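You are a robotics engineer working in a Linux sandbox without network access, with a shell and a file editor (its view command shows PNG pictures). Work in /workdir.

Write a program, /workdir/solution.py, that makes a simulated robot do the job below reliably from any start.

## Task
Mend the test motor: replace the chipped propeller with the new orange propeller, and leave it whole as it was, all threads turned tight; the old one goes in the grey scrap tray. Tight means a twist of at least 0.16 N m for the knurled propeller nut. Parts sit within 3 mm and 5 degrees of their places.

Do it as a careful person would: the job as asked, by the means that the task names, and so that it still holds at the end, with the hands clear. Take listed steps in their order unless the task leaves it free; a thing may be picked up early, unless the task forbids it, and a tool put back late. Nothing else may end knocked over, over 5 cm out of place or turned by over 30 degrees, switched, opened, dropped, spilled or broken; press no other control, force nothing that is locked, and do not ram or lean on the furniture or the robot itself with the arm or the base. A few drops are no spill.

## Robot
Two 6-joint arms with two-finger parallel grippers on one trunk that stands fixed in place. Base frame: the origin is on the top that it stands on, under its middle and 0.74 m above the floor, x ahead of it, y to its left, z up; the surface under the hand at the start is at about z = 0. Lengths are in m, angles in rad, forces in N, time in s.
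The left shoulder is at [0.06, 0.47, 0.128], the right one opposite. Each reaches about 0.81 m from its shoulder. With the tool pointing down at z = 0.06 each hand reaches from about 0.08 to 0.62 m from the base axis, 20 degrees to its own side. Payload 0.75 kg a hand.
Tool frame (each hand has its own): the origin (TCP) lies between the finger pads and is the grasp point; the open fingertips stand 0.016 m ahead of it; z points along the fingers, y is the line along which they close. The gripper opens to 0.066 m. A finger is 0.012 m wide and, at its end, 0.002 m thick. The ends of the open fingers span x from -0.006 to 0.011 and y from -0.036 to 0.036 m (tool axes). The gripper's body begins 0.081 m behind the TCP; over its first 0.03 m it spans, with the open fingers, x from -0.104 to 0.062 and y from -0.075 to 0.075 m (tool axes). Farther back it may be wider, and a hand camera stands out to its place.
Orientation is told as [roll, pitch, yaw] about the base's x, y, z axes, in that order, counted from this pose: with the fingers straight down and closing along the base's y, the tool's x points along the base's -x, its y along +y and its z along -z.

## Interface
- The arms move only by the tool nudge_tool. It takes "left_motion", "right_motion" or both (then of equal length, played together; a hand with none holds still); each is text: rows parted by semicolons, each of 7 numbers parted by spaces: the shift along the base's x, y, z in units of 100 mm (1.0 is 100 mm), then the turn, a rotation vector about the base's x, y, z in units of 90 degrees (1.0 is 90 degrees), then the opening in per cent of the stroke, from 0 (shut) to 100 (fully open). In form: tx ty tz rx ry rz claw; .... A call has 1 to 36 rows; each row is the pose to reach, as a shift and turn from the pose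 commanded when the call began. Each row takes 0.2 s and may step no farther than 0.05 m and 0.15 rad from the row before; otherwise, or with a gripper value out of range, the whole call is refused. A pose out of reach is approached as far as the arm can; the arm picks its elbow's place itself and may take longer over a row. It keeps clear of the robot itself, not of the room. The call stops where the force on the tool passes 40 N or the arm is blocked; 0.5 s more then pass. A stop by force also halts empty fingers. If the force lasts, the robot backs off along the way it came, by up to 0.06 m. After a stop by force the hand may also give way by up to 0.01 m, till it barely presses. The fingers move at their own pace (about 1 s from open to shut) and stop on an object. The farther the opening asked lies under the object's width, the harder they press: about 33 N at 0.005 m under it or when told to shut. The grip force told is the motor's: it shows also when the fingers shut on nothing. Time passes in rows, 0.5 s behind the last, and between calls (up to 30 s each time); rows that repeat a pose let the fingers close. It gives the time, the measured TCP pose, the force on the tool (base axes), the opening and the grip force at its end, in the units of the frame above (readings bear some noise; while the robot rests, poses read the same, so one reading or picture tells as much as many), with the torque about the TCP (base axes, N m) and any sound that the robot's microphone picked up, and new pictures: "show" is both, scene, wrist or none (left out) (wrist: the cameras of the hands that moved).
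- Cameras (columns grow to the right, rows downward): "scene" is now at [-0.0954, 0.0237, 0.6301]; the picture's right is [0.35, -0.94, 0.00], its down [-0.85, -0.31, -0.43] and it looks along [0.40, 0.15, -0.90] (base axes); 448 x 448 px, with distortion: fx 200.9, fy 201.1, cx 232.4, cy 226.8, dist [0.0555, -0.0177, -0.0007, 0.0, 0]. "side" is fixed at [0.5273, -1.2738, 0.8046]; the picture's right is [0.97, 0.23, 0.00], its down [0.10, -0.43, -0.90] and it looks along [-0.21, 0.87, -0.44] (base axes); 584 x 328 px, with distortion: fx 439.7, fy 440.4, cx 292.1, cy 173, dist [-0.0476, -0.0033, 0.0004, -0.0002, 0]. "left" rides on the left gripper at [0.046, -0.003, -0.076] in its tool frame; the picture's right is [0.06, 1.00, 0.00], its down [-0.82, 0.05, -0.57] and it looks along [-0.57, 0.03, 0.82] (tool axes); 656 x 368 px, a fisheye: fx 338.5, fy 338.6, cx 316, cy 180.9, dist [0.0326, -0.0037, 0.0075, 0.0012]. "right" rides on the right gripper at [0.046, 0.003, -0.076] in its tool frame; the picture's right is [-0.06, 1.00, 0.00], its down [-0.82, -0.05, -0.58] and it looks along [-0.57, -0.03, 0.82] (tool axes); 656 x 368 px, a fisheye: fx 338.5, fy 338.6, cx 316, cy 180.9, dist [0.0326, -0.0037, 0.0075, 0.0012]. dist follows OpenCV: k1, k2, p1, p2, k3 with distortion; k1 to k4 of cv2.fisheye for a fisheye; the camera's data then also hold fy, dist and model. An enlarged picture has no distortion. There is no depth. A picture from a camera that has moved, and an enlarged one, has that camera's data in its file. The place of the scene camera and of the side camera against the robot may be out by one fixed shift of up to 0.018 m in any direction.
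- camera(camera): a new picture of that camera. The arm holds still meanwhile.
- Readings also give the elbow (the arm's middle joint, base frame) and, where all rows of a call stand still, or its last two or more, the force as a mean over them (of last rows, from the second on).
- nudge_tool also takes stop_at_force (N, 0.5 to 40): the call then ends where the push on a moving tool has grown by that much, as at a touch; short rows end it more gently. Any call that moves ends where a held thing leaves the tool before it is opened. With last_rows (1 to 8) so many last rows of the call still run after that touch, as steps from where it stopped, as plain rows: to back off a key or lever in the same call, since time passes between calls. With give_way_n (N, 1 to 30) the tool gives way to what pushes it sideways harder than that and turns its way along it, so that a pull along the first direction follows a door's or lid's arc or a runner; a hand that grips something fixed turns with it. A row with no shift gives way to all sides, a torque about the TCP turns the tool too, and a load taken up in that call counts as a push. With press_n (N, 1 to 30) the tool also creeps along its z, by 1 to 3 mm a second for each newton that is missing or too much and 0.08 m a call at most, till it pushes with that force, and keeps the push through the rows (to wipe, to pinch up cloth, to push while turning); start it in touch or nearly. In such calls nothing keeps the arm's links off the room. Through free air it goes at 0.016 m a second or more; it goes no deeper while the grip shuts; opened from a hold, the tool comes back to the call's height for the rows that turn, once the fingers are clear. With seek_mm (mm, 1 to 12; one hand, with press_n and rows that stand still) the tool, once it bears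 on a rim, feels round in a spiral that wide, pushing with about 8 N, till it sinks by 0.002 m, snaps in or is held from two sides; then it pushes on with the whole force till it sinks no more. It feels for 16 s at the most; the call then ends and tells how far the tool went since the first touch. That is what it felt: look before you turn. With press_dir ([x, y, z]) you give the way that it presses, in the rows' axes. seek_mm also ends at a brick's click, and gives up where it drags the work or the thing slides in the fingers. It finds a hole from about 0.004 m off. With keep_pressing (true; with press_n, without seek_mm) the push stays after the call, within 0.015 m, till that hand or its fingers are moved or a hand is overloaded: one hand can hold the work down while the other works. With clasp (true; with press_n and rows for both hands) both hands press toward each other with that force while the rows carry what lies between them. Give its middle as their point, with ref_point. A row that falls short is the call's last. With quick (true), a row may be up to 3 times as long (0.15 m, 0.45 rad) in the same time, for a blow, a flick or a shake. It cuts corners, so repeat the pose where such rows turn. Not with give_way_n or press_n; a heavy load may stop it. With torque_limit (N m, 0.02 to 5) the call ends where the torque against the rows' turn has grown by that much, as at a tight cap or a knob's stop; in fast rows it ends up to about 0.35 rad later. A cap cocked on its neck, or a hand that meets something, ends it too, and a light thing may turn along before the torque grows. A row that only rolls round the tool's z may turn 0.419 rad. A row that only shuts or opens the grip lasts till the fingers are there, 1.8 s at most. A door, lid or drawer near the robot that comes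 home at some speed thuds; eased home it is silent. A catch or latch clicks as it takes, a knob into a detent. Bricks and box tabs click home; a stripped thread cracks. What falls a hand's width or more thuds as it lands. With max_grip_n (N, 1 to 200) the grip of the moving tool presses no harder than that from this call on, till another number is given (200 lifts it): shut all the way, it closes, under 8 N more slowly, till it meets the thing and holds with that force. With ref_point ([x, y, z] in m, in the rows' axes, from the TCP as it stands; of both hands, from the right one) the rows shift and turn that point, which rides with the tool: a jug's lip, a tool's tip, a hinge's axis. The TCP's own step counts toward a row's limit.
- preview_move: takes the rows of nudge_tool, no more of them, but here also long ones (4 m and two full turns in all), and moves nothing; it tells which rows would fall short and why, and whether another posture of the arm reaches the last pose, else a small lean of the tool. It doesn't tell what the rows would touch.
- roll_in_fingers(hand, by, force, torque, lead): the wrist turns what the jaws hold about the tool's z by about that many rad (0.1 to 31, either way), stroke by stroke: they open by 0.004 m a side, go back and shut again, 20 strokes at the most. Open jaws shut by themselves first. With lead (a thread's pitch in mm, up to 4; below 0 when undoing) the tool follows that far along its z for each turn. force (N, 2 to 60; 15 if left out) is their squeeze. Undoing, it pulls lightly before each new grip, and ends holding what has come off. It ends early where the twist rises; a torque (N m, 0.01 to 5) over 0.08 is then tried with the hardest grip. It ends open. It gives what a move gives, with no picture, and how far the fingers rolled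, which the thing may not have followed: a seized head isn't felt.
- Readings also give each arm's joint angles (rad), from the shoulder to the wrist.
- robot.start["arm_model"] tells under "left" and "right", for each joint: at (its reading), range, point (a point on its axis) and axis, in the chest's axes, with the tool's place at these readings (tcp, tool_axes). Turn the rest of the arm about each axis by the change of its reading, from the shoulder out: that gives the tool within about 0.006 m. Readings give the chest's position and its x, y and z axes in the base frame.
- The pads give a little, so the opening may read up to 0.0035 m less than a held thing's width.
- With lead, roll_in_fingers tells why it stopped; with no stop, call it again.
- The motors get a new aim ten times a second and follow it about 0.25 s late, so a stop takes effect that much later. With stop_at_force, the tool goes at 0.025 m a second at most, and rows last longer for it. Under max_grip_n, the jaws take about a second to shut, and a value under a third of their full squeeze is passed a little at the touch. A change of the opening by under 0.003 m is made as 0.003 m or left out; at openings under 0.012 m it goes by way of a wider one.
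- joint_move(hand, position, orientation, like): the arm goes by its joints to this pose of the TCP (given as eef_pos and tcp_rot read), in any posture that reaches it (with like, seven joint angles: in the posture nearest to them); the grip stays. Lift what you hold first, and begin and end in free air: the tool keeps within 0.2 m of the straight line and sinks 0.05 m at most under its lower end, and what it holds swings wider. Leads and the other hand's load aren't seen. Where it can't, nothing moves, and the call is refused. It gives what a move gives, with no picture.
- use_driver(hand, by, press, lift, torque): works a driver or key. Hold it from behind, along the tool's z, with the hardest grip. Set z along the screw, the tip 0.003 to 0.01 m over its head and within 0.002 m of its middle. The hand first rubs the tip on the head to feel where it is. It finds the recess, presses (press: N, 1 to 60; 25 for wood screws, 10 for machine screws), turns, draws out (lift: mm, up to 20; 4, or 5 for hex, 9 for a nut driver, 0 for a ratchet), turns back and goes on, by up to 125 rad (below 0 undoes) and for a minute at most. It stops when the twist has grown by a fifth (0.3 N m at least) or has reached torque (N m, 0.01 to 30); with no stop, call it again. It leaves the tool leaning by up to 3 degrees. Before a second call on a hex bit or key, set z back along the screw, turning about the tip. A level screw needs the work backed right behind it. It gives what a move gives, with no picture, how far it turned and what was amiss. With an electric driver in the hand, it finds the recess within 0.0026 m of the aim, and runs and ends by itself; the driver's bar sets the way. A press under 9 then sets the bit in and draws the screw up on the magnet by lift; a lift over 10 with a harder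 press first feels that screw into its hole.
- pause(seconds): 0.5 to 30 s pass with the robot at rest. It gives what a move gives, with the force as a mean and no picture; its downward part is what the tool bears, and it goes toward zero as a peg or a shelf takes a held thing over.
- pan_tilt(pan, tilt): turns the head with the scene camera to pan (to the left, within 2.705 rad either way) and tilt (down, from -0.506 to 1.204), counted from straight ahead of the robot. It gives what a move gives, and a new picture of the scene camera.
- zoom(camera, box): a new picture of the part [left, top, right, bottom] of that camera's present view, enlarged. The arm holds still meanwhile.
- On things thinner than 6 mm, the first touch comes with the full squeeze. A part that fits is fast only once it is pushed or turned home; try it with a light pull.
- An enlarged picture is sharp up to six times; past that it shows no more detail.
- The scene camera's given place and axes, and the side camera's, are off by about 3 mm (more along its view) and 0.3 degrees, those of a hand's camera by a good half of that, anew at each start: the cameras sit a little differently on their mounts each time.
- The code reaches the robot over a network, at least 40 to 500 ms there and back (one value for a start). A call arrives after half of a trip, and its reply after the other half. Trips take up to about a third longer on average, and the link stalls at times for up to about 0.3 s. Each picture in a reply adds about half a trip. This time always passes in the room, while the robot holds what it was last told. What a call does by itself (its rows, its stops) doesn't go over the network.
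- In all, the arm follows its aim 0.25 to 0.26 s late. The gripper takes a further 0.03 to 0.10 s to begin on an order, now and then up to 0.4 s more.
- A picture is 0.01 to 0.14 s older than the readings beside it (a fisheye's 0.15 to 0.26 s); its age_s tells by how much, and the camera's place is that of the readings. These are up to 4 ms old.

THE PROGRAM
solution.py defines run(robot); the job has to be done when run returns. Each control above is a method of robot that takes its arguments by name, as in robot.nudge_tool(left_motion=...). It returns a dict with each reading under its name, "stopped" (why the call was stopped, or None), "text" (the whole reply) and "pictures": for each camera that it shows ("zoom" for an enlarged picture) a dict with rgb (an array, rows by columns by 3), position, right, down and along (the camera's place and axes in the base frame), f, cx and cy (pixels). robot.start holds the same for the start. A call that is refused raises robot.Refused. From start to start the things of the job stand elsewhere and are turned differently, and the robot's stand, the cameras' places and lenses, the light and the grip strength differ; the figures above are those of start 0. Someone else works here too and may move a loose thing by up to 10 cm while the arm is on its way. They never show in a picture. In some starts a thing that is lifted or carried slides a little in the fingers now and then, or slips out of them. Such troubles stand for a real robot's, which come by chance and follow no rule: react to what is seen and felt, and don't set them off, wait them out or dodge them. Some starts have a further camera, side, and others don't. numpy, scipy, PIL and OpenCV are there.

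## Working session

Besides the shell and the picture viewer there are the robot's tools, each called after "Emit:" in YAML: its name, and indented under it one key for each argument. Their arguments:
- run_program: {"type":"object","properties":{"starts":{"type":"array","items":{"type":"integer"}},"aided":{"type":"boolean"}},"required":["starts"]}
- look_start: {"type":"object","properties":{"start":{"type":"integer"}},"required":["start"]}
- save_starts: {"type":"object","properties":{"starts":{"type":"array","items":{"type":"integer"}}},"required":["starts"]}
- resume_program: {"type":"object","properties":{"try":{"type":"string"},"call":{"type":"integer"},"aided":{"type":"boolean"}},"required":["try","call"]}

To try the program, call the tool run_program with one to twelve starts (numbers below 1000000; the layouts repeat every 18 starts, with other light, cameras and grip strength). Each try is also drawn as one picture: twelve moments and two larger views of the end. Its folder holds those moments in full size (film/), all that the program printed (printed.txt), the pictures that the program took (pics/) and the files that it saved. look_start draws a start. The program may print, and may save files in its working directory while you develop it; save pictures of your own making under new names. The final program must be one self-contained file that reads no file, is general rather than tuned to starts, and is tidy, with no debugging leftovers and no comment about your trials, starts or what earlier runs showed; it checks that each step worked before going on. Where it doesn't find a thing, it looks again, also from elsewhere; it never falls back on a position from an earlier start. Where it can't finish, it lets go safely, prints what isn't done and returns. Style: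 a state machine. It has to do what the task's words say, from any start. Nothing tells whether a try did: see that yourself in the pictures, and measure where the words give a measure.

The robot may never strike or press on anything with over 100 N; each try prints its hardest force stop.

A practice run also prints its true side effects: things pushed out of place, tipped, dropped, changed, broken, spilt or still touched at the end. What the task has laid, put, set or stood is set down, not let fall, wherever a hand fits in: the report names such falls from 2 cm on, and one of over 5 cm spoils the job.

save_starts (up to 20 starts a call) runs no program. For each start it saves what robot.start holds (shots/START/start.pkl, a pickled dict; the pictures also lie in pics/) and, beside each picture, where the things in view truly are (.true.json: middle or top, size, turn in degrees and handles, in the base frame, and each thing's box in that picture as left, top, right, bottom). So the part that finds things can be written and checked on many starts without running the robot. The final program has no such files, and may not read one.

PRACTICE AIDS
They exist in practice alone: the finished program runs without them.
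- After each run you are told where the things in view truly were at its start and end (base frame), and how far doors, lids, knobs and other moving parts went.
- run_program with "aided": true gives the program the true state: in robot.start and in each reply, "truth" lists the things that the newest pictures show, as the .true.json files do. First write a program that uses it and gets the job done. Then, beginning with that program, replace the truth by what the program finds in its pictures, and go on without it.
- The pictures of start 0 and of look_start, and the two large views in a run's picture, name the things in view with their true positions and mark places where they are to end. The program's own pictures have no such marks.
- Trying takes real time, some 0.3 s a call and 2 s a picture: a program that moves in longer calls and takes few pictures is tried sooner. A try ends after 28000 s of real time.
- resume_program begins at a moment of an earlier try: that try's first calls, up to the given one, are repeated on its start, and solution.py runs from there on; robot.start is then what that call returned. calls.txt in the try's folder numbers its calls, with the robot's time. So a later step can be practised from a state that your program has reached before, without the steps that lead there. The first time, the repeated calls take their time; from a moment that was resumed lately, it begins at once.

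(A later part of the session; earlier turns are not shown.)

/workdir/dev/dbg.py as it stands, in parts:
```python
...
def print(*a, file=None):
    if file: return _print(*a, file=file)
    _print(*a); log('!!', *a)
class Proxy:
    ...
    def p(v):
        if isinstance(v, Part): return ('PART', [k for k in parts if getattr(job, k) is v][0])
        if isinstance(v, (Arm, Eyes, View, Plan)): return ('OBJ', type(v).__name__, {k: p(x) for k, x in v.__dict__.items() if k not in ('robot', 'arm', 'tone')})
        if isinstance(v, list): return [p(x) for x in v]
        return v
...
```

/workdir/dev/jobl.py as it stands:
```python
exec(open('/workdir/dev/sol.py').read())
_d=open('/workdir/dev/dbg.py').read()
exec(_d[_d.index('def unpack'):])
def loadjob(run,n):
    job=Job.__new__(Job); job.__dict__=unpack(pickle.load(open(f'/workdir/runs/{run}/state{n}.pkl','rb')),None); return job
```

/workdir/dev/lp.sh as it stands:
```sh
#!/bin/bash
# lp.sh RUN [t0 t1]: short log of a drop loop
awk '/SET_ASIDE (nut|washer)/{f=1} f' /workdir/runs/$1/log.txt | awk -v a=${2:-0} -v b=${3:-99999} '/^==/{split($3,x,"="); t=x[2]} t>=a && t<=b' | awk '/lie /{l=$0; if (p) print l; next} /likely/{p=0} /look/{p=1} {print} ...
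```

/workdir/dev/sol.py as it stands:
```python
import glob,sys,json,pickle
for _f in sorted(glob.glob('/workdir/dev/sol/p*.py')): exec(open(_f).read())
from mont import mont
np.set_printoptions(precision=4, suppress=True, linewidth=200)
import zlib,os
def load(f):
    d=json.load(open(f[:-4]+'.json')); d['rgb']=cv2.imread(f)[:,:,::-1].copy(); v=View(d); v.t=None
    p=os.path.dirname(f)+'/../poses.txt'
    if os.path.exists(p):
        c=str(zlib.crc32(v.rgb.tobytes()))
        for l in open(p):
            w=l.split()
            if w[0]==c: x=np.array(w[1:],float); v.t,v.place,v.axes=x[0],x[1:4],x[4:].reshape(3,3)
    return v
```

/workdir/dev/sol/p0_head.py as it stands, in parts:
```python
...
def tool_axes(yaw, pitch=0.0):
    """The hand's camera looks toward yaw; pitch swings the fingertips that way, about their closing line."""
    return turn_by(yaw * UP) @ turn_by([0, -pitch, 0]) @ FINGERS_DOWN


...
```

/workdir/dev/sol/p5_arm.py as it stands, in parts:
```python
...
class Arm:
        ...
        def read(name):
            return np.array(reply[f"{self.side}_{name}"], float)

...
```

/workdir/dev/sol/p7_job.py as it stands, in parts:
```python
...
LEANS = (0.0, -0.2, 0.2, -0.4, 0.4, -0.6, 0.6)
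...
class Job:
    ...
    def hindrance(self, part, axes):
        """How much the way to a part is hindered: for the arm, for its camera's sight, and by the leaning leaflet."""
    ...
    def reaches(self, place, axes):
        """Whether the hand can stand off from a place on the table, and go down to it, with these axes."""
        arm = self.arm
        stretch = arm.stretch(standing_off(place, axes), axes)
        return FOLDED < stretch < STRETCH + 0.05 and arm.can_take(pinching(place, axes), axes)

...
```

Emit:
run_program:
  starts: [0,1,3,4,13,16,17,8]
  aided: true

```text
start 0: the program ran to its end; ended at 613 s after 291 calls; force stops 0; side effects: ms nut on the floor; picture: runs/071_start0/film.png
truly, at the start (base frame, m): motor test stand middle [0.325, 0.084, 0.061], turned -130.0 degrees; orange propeller middle [0.293, 0.359, 0.006], turned -160.0 degrees; white spinner cone middle [0.325, 0.084, 0.115], turned -130.0 degrees; chipped propeller middle [0.331, 0.092, 0.083], turned -130.0 degrees; scrap top [0.219, -0.121, 0.004], turned -94.0 degrees; grey scrap tray middle [0.219, -0.121, 0.011], turned -94.0 degrees; yellow supply lead middle [0.266, -0.25, 0.003]; leaflet middle [0.573, 0.118, 0.133], turned -95.0 degrees; yellow plug middle [0.305, -0.29, 0.006], turned -90.0 degrees; white plug middle [0.325, -0.343, 0.006], turned -90.0 degrees
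truly, at the end (base frame, m): motor test stand middle [0.324, 0.084, 0.061], turned -130.0 degrees; orange propeller middle [0.293, 0.359, 0.006], turned -160.0 degrees; thick washer middle [0.324, 0.084, 0.093], turned -129.0 degrees; white spinner cone middle [0.24, 0.22, 0.024], turned -147.0 degrees; chipped propeller middle [0.33, 0.092, 0.083], turned -123.0 degrees; scrap top [0.219, -0.121, 0.004], turned -94.0 degrees; white plug middle [0.325, -0.447, 0.006], turned -90.0 degrees; white lead middle [0.229, -0.395, 0.002]; red plug middle [0.328, -0.493, 0.006], turned -90.0 degrees; white plug middle [0.325, -0.343, 0.006], turned -90.0 degrees; leaflet middle [0.573, 0.118, 0.133], turned -95.0 degrees; yellow plug middle [0.305, -0.29, 0.006], turned -90.0 degrees; grey scrap tray middle [0.219, -0.121, 0.011], turned -94.0 degrees; yellow supply lead middle [0.266, -0.25, 0.003]; purple hard-case pack middle [0.422, -0.625, 0.028], turned -90.0 degrees
SET_ASIDE (nut): DROPPED
SET_ASIDE (nut): DROPPED
SEARCH (nut): it cannot be found

start 1: the program ran to its end; ended at 477 s after 239 calls; force stops 0; side effects: none; picture: runs/071_start1/film.png
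truly, at the start (base frame, m): motor test stand middle [0.273, 0.125, 0.061], turned -114.0 degrees; orange propeller middle [0.361, 0.307, 0.006], turned -30.0 degrees; white spinner cone middle [0.273, 0.125, 0.115], turned -114.0 degrees; chipped propeller middle [0.277, 0.134, 0.083], turned -114.0 degrees; scrap top [0.241, -0.099, 0.004], turned -62.0 degrees; red plug middle [0.378, -0.493, 0.006], turned -90.0 degrees; white plug middle [0.374, -0.447, 0.006], turned -90.0 degrees; white plug middle [0.374, -0.343, 0.006], turned -90.0 degrees; purple hard-case pack middle [0.472, -0.625, 0.028], turned -90.0 degrees; white lead middle [0.279, -0.395, 0.002]; yellow plug middle [0.355, -0.29, 0.006], turned -90.0 degrees; yellow supply lead middle [0.316, -0.251, 0.003]
truly, at the end (base frame, m): motor test stand middle [0.273, 0.125, 0.061], turned -113.0 degrees; orange propeller middle [0.361, 0.307, 0.006], turned -30.0 degrees; thick washer middle [0.273, 0.126, 0.093], turned -113.0 degrees; knurled propeller nut middle [0.126, -0.105, 0.013], turned 32.0 degrees; white spinner cone middle [0.434, 0.137, 0.024], turned 68.0 degrees; chipped propeller middle [0.277, 0.134, 0.083], turned -113.0 degrees; scrap top [0.242, -0.1, 0.004], turned -62.0 degrees; red plug middle [0.378, -0.493, 0.006], turned -90.0 degrees; white plug middle [0.374, -0.447, 0.006], turned -90.0 degrees; white plug middle [0.374, -0.343, 0.006], turned -90.0 degrees; white lead middle [0.279, -0.395, 0.002]; purple hard-case pack middle [0.472, -0.625, 0.028], turned -90.0 degrees; yellow plug middle [0.355, -0.29, 0.006], turned -90.0 degrees; yellow supply lead middle [0.316, -0.251, 0.003]; grey scrap tray middle [0.242, -0.1, 0.011], turned -62.0 degrees; leaflet middle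 [0.621, 0.043, 0.133], turned -93.0 degrees
SET_ASIDE (nut): DROPPED
SEARCH (nut): it cannot be found

start 3: the program ran to its end; ended at 1312 s after 955 calls; force stops 1, the hardest at 53 N; side effects: ms nut is still touched; ms nut was dropped, not set down; picture: runs/071_start3/film.png
truly, at the start (base frame, m): motor test stand middle [0.255, 0.153, 0.061], turned -86.0 degrees; orange propeller middle [0.361, 0.317, 0.006], turned 153.0 degrees; white spinner cone middle [0.255, 0.153, 0.115], turned -86.0 degrees; chipped propeller middle [0.254, 0.163, 0.083], turned -86.0 degrees; scrap top [0.226, -0.038, 0.004], turned -87.0 degrees; white plug middle [0.324, -0.447, 0.006], turned -90.0 degrees; red plug middle [0.328, -0.493, 0.006], turned -90.0 degrees; purple hard-case pack middle [0.422, -0.625, 0.028], turned -90.0 degrees; white plug middle [0.324, -0.343, 0.006], turned -90.0 degrees; white lead middle [0.229, -0.395, 0.002]; yellow plug middle [0.305, -0.29, 0.006], turned -90.0 degrees; yellow supply lead middle [0.266, -0.251, 0.003]
truly, at the end (base frame, m): motor test stand middle [0.252, 0.157, 0.061], turned -87.0 degrees; orange propeller middle [0.361, 0.317, 0.006], turned 153.0 degrees; thick washer middle [0.252, 0.156, 0.093], turned -102.0 degrees; knurled propeller nut middle [0.379, 0.217, 0.171], turned -147.0 degrees; white spinner cone middle [0.415, 0.114, 0.024], turned -64.0 degrees; chipped propeller middle [0.258, 0.164, 0.083], turned -127.0 degrees; scrap top [0.226, -0.038, 0.004], turned -87.0 degrees; white plug middle [0.324, -0.447, 0.006], turned -90.0 degrees; red plug middle [0.328, -0.493, 0.006], turned -90.0 degrees; purple hard-case pack middle [0.422, -0.625, 0.028], turned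 -90.0 degrees; white plug middle [0.324, -0.343, 0.006], turned -90.0 degrees; white lead middle [0.229, -0.395, 0.002]; leaflet middle [0.591, 0.054, 0.133], turned -88.0 degrees; yellow plug middle [0.305, -0.29, 0.006], turned -90.0 degrees; yellow supply lead middle [0.266, -0.251, 0.003]; grey scrap tray middle [0.226, -0.038, 0.011], turned -87.0 degrees
SET_ASIDE (nut): DROPPED
SET_ASIDE (nut): DROPPED
SEARCH (nut): it cannot be found
PICK_UP (nut): it is not where it was
SET_ASIDE (nut): DROPPED
SET_ASIDE (nut): DROPPED
SET_ASIDE (nut): DROPPED
PICK_UP (nut): a move was stopped (stopped in row 7 (left hand): the force on the tool passed its limit at 53 N (the readings are from after the stop); the commanded pose is now the measured one)

start 4: the program ran to its end; ended at 909 s after 534 calls; force stops 0; side effects: none; picture: runs/071_start4/film.png
truly, at the start (base frame, m): motor test stand middle [0.431, 0.086, 0.061], turned -88.0 degrees; orange propeller middle [0.457, 0.284, 0.006], turned -99.0 degrees; white spinner cone middle [0.431, 0.086, 0.115], turned -88.0 degrees; chipped propeller middle [0.431, 0.096, 0.083], turned -88.0 degrees; scrap top [0.287, -0.06, 0.004], turned -97.0 degrees; grey scrap tray middle [0.287, -0.06, 0.011], turned -97.0 degrees; yellow supply lead middle [0.316, -0.251, 0.003]; yellow plug middle [0.355, -0.29, 0.006], turned -90.0 degrees; white plug middle [0.374, -0.343, 0.006], turned -90.0 degrees; leaflet middle [0.636, -0.004, 0.133], turned -87.0 degrees; white lead middle [0.279, -0.395, 0.002]
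truly, at the end (base frame, m): motor test stand middle [0.431, 0.086, 0.061], turned -88.0 degrees; orange propeller middle [0.457, 0.284, 0.006], turned -99.0 degrees; thick washer middle [0.43, 0.087, 0.093], turned -118.0 degrees; knurled propeller nut middle [0.082, 0.358, 0.013], turned 163.0 degrees; white spinner cone middle [0.299, 0.178, 0.024], turned -112.0 degrees; chipped propeller middle [0.436, 0.095, 0.083], turned -127.0 degrees; scrap top [0.286, -0.065, 0.004], turned -98.0 degrees; white lead middle [0.279, -0.395, 0.002]; leaflet middle [0.636, -0.004, 0.133], turned -87.0 degrees; white plug middle [0.374, -0.447, 0.006], turned -90.0 degrees; grey scrap tray middle [0.286, -0.065, 0.011], turned -98.0 degrees; red plug middle [0.378, -0.493, 0.006], turned -90.0 degrees; white plug middle [0.374, -0.343, 0.006], turned -90.0 degrees; yellow plug middle [0.355, -0.29, 0.006], turned -90.0 degrees; yellow supply lead middle [0.316, -0.251, 0.003]; purple hard-case pack middle [0.472, -0.625, 0.028], turned -90.0 degrees
SET_ASIDE (nut): DROPPED
PICK_UP (nut): a move was stopped (stopped in row 6 (left hand): the held thing left the tool; the commanded pose is now the measured one)
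SET_ASIDE (nut): DROPPED
While looking for the nut: the hand cannot get at that place
SEARCH (nut): it cannot be found
While looking for the nut: the hand cannot get at that place

start 13: the program ran to its end; ended at 1367 s after 1002 calls; force stops 0; side effects: ms nut was dropped, not set down; picture: runs/071_start13/film.png
truly, at the start (base frame, m): motor test stand middle [0.326, 0.129, 0.061], turned -97.0 degrees; orange propeller middle [0.274, 0.304, 0.006], turned 30.0 degrees; white spinner cone middle [0.326, 0.129, 0.115], turned -97.0 degrees; chipped propeller middle [0.327, 0.139, 0.083], turned -97.0 degrees; scrap top [0.277, -0.07, 0.004], turned -73.0 degrees; grey scrap tray middle [0.277, -0.07, 0.011], turned -73.0 degrees; yellow supply lead middle [0.316, -0.251, 0.003]; yellow plug middle [0.355, -0.29, 0.006], turned -90.0 degrees; leaflet middle [0.618, 0.117, 0.133], turned -87.0 degrees; white plug middle [0.374, -0.343, 0.006], turned -90.0 degrees; white lead middle [0.279, -0.395, 0.002]
truly, at the end (base frame, m): motor test stand middle [0.326, 0.129, 0.061], turned -97.0 degrees; orange propeller middle [0.274, 0.304, 0.006], turned 30.0 degrees; thick washer middle [0.327, 0.13, 0.093], turned -41.0 degrees; knurled propeller nut middle [0.361, 0.167, 0.019], turned -64.0 degrees; white spinner cone middle [0.469, 0.216, 0.024], turned -71.0 degrees; chipped propeller middle [0.319, 0.136, 0.083], turned -41.0 degrees; scrap top [0.277, -0.07, 0.004], turned -73.0 degrees; white lead middle [0.279, -0.395, 0.002]; white plug middle [0.374, -0.447, 0.006], turned -90.0 degrees; red plug middle [0.378, -0.493, 0.006], turned -90.0 degrees; white plug middle [0.374, -0.343, 0.006], turned -90.0 degrees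; yellow plug middle [0.355, -0.29, 0.006], turned -90.0 degrees; yellow supply lead middle [0.316, -0.251, 0.003]; purple hard-case pack middle [0.472, -0.625, 0.028], turned -90.0 degrees
SET_ASIDE (nut): DROPPED
SET_ASIDE (nut): DROPPED
SET_ASIDE (nut): DROPPED
PICK_UP (nut): it is not where it was
PICK_UP (nut): the fingers met something
SET_ASIDE (nut): DROPPED
PICK_UP (nut): it is not where it was
PICK_UP (nut): it is not where it was
PICK_UP (nut): it is not where it was
PICK_UP (nut): it is not where it was
PICK_UP (nut): it is not where it was
PICK_UP (nut): it is not where it was
PICK_UP (nut): it is not where it was
PICK_UP (nut): it is not where it was
PICK_UP (nut): it is not where it was
PICK_UP (nut): it is not where it was
Not done: the new propeller is not on the motor; the nut is not on the motor; the spinner is not on the motor; the chipped propeller is not in the tray; the nut is not tight; the spinner has not snapped home.

start 16: the program ran to its end; ended at 553 s after 255 calls; force stops 0; side effects: none; picture: runs/071_start16/film.png
truly, at the start (base frame, m): motor test stand middle [0.348, 0.085, 0.061], turned -90.0 degrees; orange propeller middle [0.346, 0.27, 0.006], turned 148.0 degrees; white spinner cone middle [0.348, 0.085, 0.115], turned -90.0 degrees; chipped propeller middle [0.348, 0.095, 0.083], turned -90.0 degrees; scrap top [0.265, -0.099, 0.004], turned -92.0 degrees; grey scrap tray middle [0.265, -0.099, 0.011], turned -92.0 degrees; leaflet middle [0.612, 0.149, 0.133], turned -93.0 degrees; yellow supply lead middle [0.316, -0.25, 0.003]; yellow plug middle [0.355, -0.29, 0.006], turned -90.0 degrees; white plug middle [0.375, -0.343, 0.006], turned -90.0 degrees; white lead middle [0.279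, -0.395, 0.002]
truly, at the end (base frame, m): motor test stand middle [0.348, 0.085, 0.061], turned -90.0 degrees; orange propeller middle [0.346, 0.27, 0.006], turned 148.0 degrees; thick washer middle [0.348, 0.085, 0.093], turned -90.0 degrees; knurled propeller nut middle [0.394, 0.042, 0.019], turned 169.0 degrees; white spinner cone middle [0.265, 0.223, 0.024], turned -177.0 degrees; chipped propeller middle [0.348, 0.095, 0.083], turned -90.0 degrees; scrap top [0.265, -0.099, 0.004], turned -92.0 degrees; white lead middle [0.279, -0.395, 0.002]; white plug middle [0.375, -0.447, 0.006], turned -90.0 degrees; red plug middle [0.378, -0.493, 0.006], turned -90.0 degrees; grey scrap tray middle [0.265, -0.099, 0.011], turned -92.0 degrees; white plug middle [0.375, -0.343, 0.006], turned -90.0 degrees; leaflet middle [0.612, 0.149, 0.133], turned -93.0 degrees; yellow plug middle [0.355, -0.29, 0.006], turned -90.0 degrees; yellow supply lead middle [0.316, -0.25, 0.003]; purple hard-case pack middle [0.472, -0.625, 0.028], turned -90.0 degrees
SET_ASIDE (nut): DROPPED
While looking for the nut: the hand cannot get at that place
SEARCH (nut): it cannot be found
While looking for the nut: the hand cannot get at that place

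start 17: the program ran to its end; ended at 654 s after 503 calls; force stops 0; side effects: ms nut is still touched; ms nut was dropped, not set down; picture: runs/071_start17/film.png
truly, at the start (base frame, m): motor test stand middle [0.265, 0.255, 0.061], turned -146.0 degrees; orange propeller middle [0.412, 0.281, 0.006], turned 99.0 degrees; white spinner cone middle [0.265, 0.255, 0.115], turned -146.0 degrees; chipped propeller middle [0.273, 0.26, 0.083], turned -146.0 degrees; scrap top [0.342, 0.029, 0.004], turned -102.0 degrees; purple hard-case pack middle [0.472, -0.525, 0.028], turned -90.0 degrees; red plug middle [0.378, -0.393, 0.006], turned -90.0 degrees; white plug middle [0.374, -0.347, 0.006], turned -90.0 degrees; white lead middle [0.279, -0.295, 0.002]; white plug middle [0.374, -0.243, 0.006], turned -90.0 degrees; yellow plug middle [0.355, -0.19, 0.006], turned -90.0 degrees; yellow supply lead middle [0.316, -0.151, 0.003]; green receiver battery middle [0.358, -0.85, 0.015], turned -6.0 degrees
truly, at the end (base frame, m): motor test stand middle [0.261, 0.259, 0.061], turned -147.0 degrees; orange propeller middle [0.412, 0.281, 0.006], turned 98.0 degrees; thick washer middle [0.261, 0.259, 0.093], turned -15.0 degrees; knurled propeller nut middle [0.27, 0.11, 0.173], turned 117.0 degrees; white spinner cone middle [0.366, 0.13, 0.024], turned -113.0 degrees; chipped propeller middle [0.251, 0.261, 0.083], turned -15.0 degrees; scrap top [0.342, 0.027, 0.004], turned -102.0 degrees; purple hard-case pack middle [0.472, -0.525, 0.028], turned -90.0 degrees; grey scrap tray middle [0.342, 0.027, 0.011], turned -102.0 degrees; red plug middle [0.378, -0.393, 0.006], turned -90.0 degrees; white plug middle [0.374, -0.347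, 0.006], turned -90.0 degrees; white lead middle [0.279, -0.295, 0.002]; white plug middle [0.374, -0.243, 0.006], turned -90.0 degrees; yellow supply lead middle [0.316, -0.151, 0.003]; yellow plug middle [0.355, -0.19, 0.006], turned -90.0 degrees; leaflet middle [0.617, 0.147, 0.133], turned -90.0 degrees
SET_ASIDE (nut): DROPPED
SET_ASIDE (nut): DROPPED
SET_ASIDE (nut): DROPPED
SET_ASIDE (nut): DROPPED
SET_ASIDE (nut): DROPPED

start 8: the program ran to its end; ended at 1000 s after 581 calls; force stops 0; side effects: ms nut is still touched; ms nut was dropped, not set down; picture: runs/071_start8/film.png
truly, at the start (base frame, m): motor test stand middle [0.369, 0.073, 0.061], turned -64.0 degrees; orange propeller middle [0.24, 0.244, 0.006], turned -21.0 degrees; white spinner cone middle [0.369, 0.073, 0.115], turned -64.0 degrees; chipped propeller middle [0.365, 0.082, 0.083], turned -64.0 degrees; scrap top [0.245, -0.111, 0.004], turned -83.0 degrees; grey scrap tray middle [0.245, -0.111, 0.011], turned -83.0 degrees; yellow supply lead middle [0.316, -0.251, 0.003]; yellow plug middle [0.355, -0.29, 0.006], turned -90.0 degrees; white plug middle [0.374, -0.343, 0.006], turned -90.0 degrees; leaflet middle [0.632, 0.106, 0.133], turned -88.0 degrees; white lead middle [0.279, -0.395, 0.002]; white plug middle [0.374, -0.447, 0.006], turned -90.0 degrees
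truly, at the end (base frame, m): motor test stand middle [0.368, 0.074, 0.061], turned -65.0 degrees; orange propeller middle [0.24, 0.244, 0.006], turned -21.0 degrees; thick washer middle [0.368, 0.073, 0.093], turned -47.0 degrees; knurled propeller nut middle [0.413, 0.253, 0.173], turned -89.0 degrees; white spinner cone middle [0.478, 0.2, 0.024], turned 31.0 degrees; chipped propeller middle [0.361, 0.081, 0.083], turned -45.0 degrees; scrap top [0.245, -0.111, 0.004], turned -83.0 degrees; leaflet middle [0.632, 0.106, 0.133], turned -88.0 degrees; white lead middle [0.279, -0.395, 0.002]; white plug middle [0.374, -0.447, 0.006], turned -90.0 degrees; red plug middle [0.378, -0.493, 0.006], turned -90.0 degrees; white plug middle [0.374, -0.343, 0.006], turned -90.0 degrees; yellow plug middle [0.355, -0.29, 0.006], turned -90.0 degrees; yellow supply lead middle [0.316, -0.251, 0.003]; purple hard-case pack middle [0.472, -0.625, 0.028], turned -90.0 degrees; grey scrap tray middle [0.245, -0.111, 0.011], turned -83.0 degrees
SET_ASIDE (nut): DROPPED
SET_ASIDE (nut): DROPPED
SET_ASIDE (nut): DROPPED
SET_ASIDE (nut): DROPPED
SET_ASIDE (nut): DROPPED
SEARCH (nut): it cannot be found
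```

```bash
cd /workdir/dev; ./lp.sh 071_start16 0 9999 "find nut|lock" | head -24; echo; grep -E "^== .*(PICK_UP|SEARCH)" ../runs/071_start13/log.txt | cut -c1-40 | tail -26 | head -10
```

```text
== 6 t=241.5 SET_ASIDE nut [knurlnut [349. 85. 136.] -4 0] 
!! SET_ASIDE (nut): DROPPED
== 7 t=255.1 SEARCH nut [knurlnut [394. 42. 19.] 169 0] 
 find nut [365.5 75.2 116.2] d [ 1.1 -5.1 -2.8] 0.42
 likely [([411.2, 36.7, 12. ])]
!! While looking for the nut: the hand cannot get at that place
 likely [([411. , 37.1, 12. ])]
 likely [([410.7, 36.5, 12. ])]
 likely [([410.2, 36.7, 12. ]), ([411.6, 40.4, 12. ])]
 AFTER_SEARCH 1 395.6 (395.6, ([394., 42., 19.]), 169, 0) stand [364. 80. 0.]
!! SEARCH (nut): it cannot be found
== 8 t=395.6 SEARCH nut [knurlnut [394. 42. 19.] 169 0] 
 find nut [365.9 74.4 118.9] d [ 1.6 -5.9 -0.1] 0.4
 likely [([411. , 36.8, 12. ]), ([412.3, 39.7, 12. ])]
!! While looking for the nut: the hand cannot get at that place
 likely [([411.1, 37. , 12. ])]
 AFTER_SEARCH 1 546.5 (546.5, ([394., 42., 19.]), 169, 0) stand [364. 80. 0.]

== 24 t=729.0 PICK_UP nut [motorsta [326
== 25 t=761.7 PICK_UP nut [motorsta [326
== 27 t=823.5 PICK_UP nut [motorsta [326
== 29 t=909.1 PICK_UP nut [motorsta [326
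== 31 t=1073.0 PICK_UP nut [motorsta [32
== 33 t=1119.0 SEARCH nut [motorsta [326
== 34 t=1132.6 PICK_UP nut [motorsta [32
== 35 t=1146.7 SEARCH nut [motorsta [326
== 36 t=1156.6 PICK_UP nut [motorsta [32
== 37 t=1171.0 SEARCH nut [motorsta [326
```

```bash
cd /workdir/dev; awk '/^== 33 /{f=1} /^== 37 /{exit} f{print}' ../runs/071_start13/log.txt | sed -E 's/\[(motor|orang|white|thick)[a-z]* \[[^]]*\] [-0-9]* [-0-9]*\] ?//g' | cut -c1-170; echo; grep -E "lock|stance" ../runs/071_start16/log.txt | cut -c1-120; cat > t_p.py <<'P'
exec(open('jobl.py').read())
job=loadjob('071_start16',7); nut=job.nut; nut.place=np.array([0.411,0.037,0.012]); nut.tilt=0
print(job.stand, np.degrees(job.blade_yaw), np.degrees(job.lock_sides), [p.name for p in job.on_motor], job.stance)
for yaw in np.arange(0,360,22.5):
    print(yaw,[(round(job.hindrance(nut,tool_axes(math.radians(yaw),l)),1), int(job.reaches(nut.place,tool_axes(math.radians(yaw),l)))) for l in LEANS])
P
python3 t_p.py
```

```text
== 33 t=1119.0 SEARCH nut [chipppro [319. 136.  83.] -41 0] [knurlnut [361. 167.  19.] -64 0]
    grip 1120.2 48.0 48.5 tcp [397.3 253.1 185.5] F [ 0.5 -1.1  1.8]
    settle 1123.5 [-0.9  0.3  0.3]
    creep [ 0.   0.1 -0.5]
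    look 1124.6 True [-34.3  -7.9   0.7] [-0.1 -2.3  6. ] tcp [293.  126.7 163.6]
    find nut [292.4 126.6 116.9] d [-0.6  1.8 -2.1] 0.32
    recog nut 0.21 tint 1.01 1.02
    find washer [293.6 124.5 101.2] d [ 0.6 -0.2  4.2] 0.5
    recog washer 0.5 tint 0.99 0.99
    plate [293.5 125. ] 82.8 0.41
    blades 140.0 0.47
    trayshare 0.79
    tray [243.6 -72.4  22. ] 17.1
    blades 30.0 1.0
    blades 167.6 0.35
    blades 141.0 0.52
    blades 99.6 0.35
    blades 30.2 0.79
    blades 67.8 0.26
    blades 147.2 0.6
    blades 147.2 0.61
    blades 146.8 0.21
    blades 13.4 0.44
    blades 21.2 0.5
    blades 156.4 0.36
    blades 33.0 0.11
    blades 0.8 0.0
    blades -16.8 0.0
    blades 12.4 0.42
    blades 29.2 0.18
    blades 40.8 0.01
    blades 40.8 0.01
    blades 138.2 0.01
    blades -18.0 0.0
    blades -17.8 0.06
    blades 66.4 0.01
    blades 34.8 0.01
    blades 24.8 0.0
    blades -18.0 0.0
    likely [array([329.3, 162.4,  12. ]), array([337.8, 165.2,  12. ])]
    AFTER_SEARCH 4 1132.6 (1132.6, array([361., 167.,  19.]), -64, 0) stand [293. 125.   0.]
== 34 t=1132.6 PICK_UP nut [chipppro [319. 136.  83.] -41 0] [knurlnut [361. 167.  19.] -64 0]
    approach [329.3 162.4  12. ] [418.7 -22.9]
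    creep [ 0.   0.4 -1.3]
    look 1144.8 True [-34.3  -4.8  -2.2] [ 2.5 -0.5  6.1] tcp [343.8 190.2 146.3]
    find nut [327.9 161.8  26. ] d [-1.4 -0.7 -0. ] 0.22
    blades 21.0 0.02
    lie nut [349.7 174.   12. ] 83 91 0.3
!! PICK_UP (nut): it is not where it was
== 35 t=1146.7 SEARCH nut [chipppro [319. 136.  83.] -41 0] [knurlnut [361. 167.  19.] -64 0]
    settle 1150.3 [0.8 0.5 1. ]
    look 1151.4 True [-34.4  -7.8   0.7] [-0.2 -2.1  6. ] tcp [292.4 124.3 166.5]
    find nut [292.  119.9 117. ] d [-1.  -4.8 -2. ] 0.34
    recog nut 0.22 tint 1.00 1.01
    find washer [293.2 125.8  96.9] d [ 0.3  1.  -0.1] 0.57
    recog washer 0.57 tint 1.00 1.01
    plate [293.4 125. ] 82.9 0.4
    blades 139.6 0.53
    blades 46.6 0.02
    blades 40.2 0.09
    blades 165.2 0.34
    blades 173.8 0.31
    blades 28.8 0.5
    blades 68.6 0.12
    blades 167.6 0.35
    blades 167.6 0.35
    blades 141.2 0.51
    blades 27.6 0.5
    blades 53.8 0.27
    blades 142.2 0.8
    blades 147.6 0.6
    blades 127.0 0.33
    blades 83.2 0.16
    blades 137.6 0.45
    blades 155.2 0.37
    blades 151.4 0.5
    blades 31.6 0.1
    blades 54.0 0.09
    blades 138.2 0.43
    blades 142.2 0.47
    blades 40.4 0.0
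    blades 27.4 0.01
    blades 18.4 0.0
    likely [array([329.2, 162.4,  12. ]), array([343.7, 166.6,  12. ])]
    AFTER_SEARCH 4 1156.6 (1156.6, array([361., 167.,  19.]), -64, 0) stand [293. 125.   0.]
== 36 t=1156.6 PICK_UP nut [chipppro [319. 136.  83.] -41 0] [knurlnut [361. 167.  19.] -64 0]
    approach [329.2 162.4  12. ] [418.7 -22.9]
    creep [ 0.   0.3 -1.4]
    look 1169.2 True [-34.4  -5.1  -2.1] [ 2.4 -0.5  6.1] tcp [344.7 190.1 145.6]
    find nut [327.9 161.6  26. ] d [-1.3 -0.8 -0. ] 0.29
    blades 9.8 0.05
!! PICK_UP (nut): it is not where it was

    stance [87.2  0. ] mount [ 1.  -0.9 -0.6] 0.86 mat [ 223. -178.  568.  368.]
    lock [0.2]
    stance [87.3  0. ] mount [ 1.  -0.9 -0.8] 0.9 mat [ 223. -178.  568.  368.]
[0.3643 0.0803 0.    ] 90.1848917734306 [0.1849] ['chipped propeller', 'washer'] (np.float64(1.524023297001112), np.float64(0.0))
0.0 [(inf, 1), (inf, 0), (inf, 1), (inf, 0), (inf, 1), (inf, 0), (inf, 1)]
22.5 [(inf, 1), (inf, 1), (inf, 1), (inf, 0), (inf, 1), (inf, 0), (inf, 1)]
45.0 [(inf, 1), (inf, 1), (inf, 1), (inf, 1), (inf, 1), (inf, 1), (inf, 1)]
67.5 [(inf, 1), (inf, 1), (inf, 1), (inf, 1), (inf, 0), (inf, 1), (inf, 0)]
90.0 [(inf, 1), (inf, 1), (inf, 0), (inf, 1), (inf, 0), (inf, 1), (inf, 0)]
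112.5 [(inf, 1), (inf, 1), (inf, 0), (inf, 1), (5.9, 0), (inf, 1), (inf, 0)]
135.0 [(inf, 0), (inf, 0), (4.7, 0), (inf, 0), (4.6, 0), (inf, 1), (0.3, 0)]
157.5 [(inf, 1), (inf, 1), (5.1, 0), (inf, 1), (1.2, 0), (inf, 1), (0.5, 0)]
180.0 [(inf, 1), (inf, 1), (inf, 1), (inf, 1), (inf, 0), (inf, 1), (inf, 0)]
202.5 [(inf, 1), (inf, 1), (inf, 1), (inf, 1), (inf, 1), (inf, 1), (inf, 0)]
225.0 [(inf, 1), (inf, 1), (inf, 1), (inf, 1), (inf, 1), (inf, 1), (inf, 1)]
247.5 [(inf, 1), (inf, 1), (inf, 1), (inf, 0), (inf, 1), (inf, 0), (inf, 1)]
270.0 [(inf, 1), (inf, 0), (inf, 1), (inf, 0), (inf, 1), (inf, 0), (inf, 1)]
292.5 [(inf, 1), (inf, 0), (inf, 1), (5.9, 0), (inf, 1), (inf, 0), (inf, 1)]
315.0 [(inf, 1), (4.7, 0), (inf, 1), (4.7, 0), (inf, 1), (1.3, 0), (inf, 1)]
337.5 [(inf, 1), (5.1, 0), (inf, 1), (1.6, 0), (inf, 1), (2.0, 0), (inf, 1)]
```

```bash
cd /workdir/dev; grep -B14 -A12 "STOP.*53 N" ../runs/071_start3/log.txt | grep -v "    blades" | sed -E 's/\[(motor|orang|white|thick)[a-z]* \[[^]]*\] [-0-9]* [-0-9]*\] ?//g' | cut -c1-170; grep -E "lock|stance" ../runs/071_start3/log.txt | cut -c1-120
```

```text
    likely [array([283.9, 192.5,  12. ])]
    AFTER_SEARCH 5 1128.1 (1128.1, array([267., 197.,  19.]), -158, 180) stand [271. 149.   0.]
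== 33 t=1128.1 PICK_UP nut [chipppro [253. 166.  83.] -90 0] [knurlnut [267. 197.  19.] -158 180] 
    approach [283.9 192.5  12. ] [ 90.  -11.5]
    creep [ 0.   0.  -1.3]
    look 1141.0 True [17.2 -5.8  0.3] [ 1.4 -0.8  1.7] tcp [284.2 191.  147.9]
    find nut [284.4 192.6  26. ] d [0.5 0.1 0. ] 0.69
    find nut [283.9 192.9  26. ] d [-0.5  0.3  0. ] 0.79
    approach [283.9 192.9  12. ] [ 90.  -11.5]
      STOP 1145.2 nudge_tool stopped in row 7 (left hand): the force on the tool passed its limit at 53 N (the readings are from after the stop); the commanded pose is no
!! PICK_UP (nut): a move was stopped (stopped in row 7 (left hand): the force on the tool passed its limit at 53 N (the readings are from after the stop); the commanded p
== 34 t=1148.8 PICK_UP nut [chipppro [253. 165.  83.] -92 0] [knurlnut [267. 197.  19.] -158 180] 
    approach [283.9 192.9  12. ] [ 90.  -11.5]
    creep [ 0.  -0.1 -1.1]
    look 1151.4 True [17.3 -5.9  0.2] [ 1.3 -0.8  1.7] tcp [284.4 190.5 146.5]
    find nut [284.6 192.5  26. ] d [ 0.7 -0.4  0. ] 0.66
    find nut [283.8 193.   26. ] d [-0.8  0.5  0. ] 0.77
    approach [283.8 193.   12. ] [ 90.  -11.5]
    creep [ 0.  -0.1 -0.7]
    look 1156.7 True [16.1 -6.7 -0.1] [ 1.2 -0.6  1. ] tcp [281.8 199.   55.8]
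    stance [93.9  0. ] mount [ 1.5 -2.3 -4.4] 0.87 mat [ 172. -178.  517.  368.]
    lock [4.1]
    stance [94.1  0. ] mount [ 1.5 -2.3 -4.4] 0.87 mat [ 172. -178.  517.  368.]
```

```bash
cd /workdir/dev; ./lp.sh 071_start1 0 9999 "find nut" | head -30
```

```text
== 6 t=189.9 SET_ASIDE nut [knurlnut [270. 127. 135.] 5 0] 
!! SET_ASIDE (nut): DROPPED
== 7 t=201.8 SEARCH nut [knurlnut [ 126. -105. 13.] 32 90] 
 find nut [287.2 115.5 119.2] d [-2.2 -5.6 0.2] 0.41
 AFTER_SEARCH 1 331.8 (331.8, ([ 126., -105., 13.]), 32, 90) stand [289. 121. 0.]
!! SEARCH (nut): it cannot be found
== 8 t=331.8 SEARCH nut [knurlnut [ 126. -105. 13.] 32 90] 
 find nut [287.2 115.3 119.7] d [-2.1 -5.8 0.7] 0.42
 AFTER_SEARCH 1 471.6 (471.6, ([ 126., -105., 13.]), 32, 90) stand [289. 121. 0.]
```

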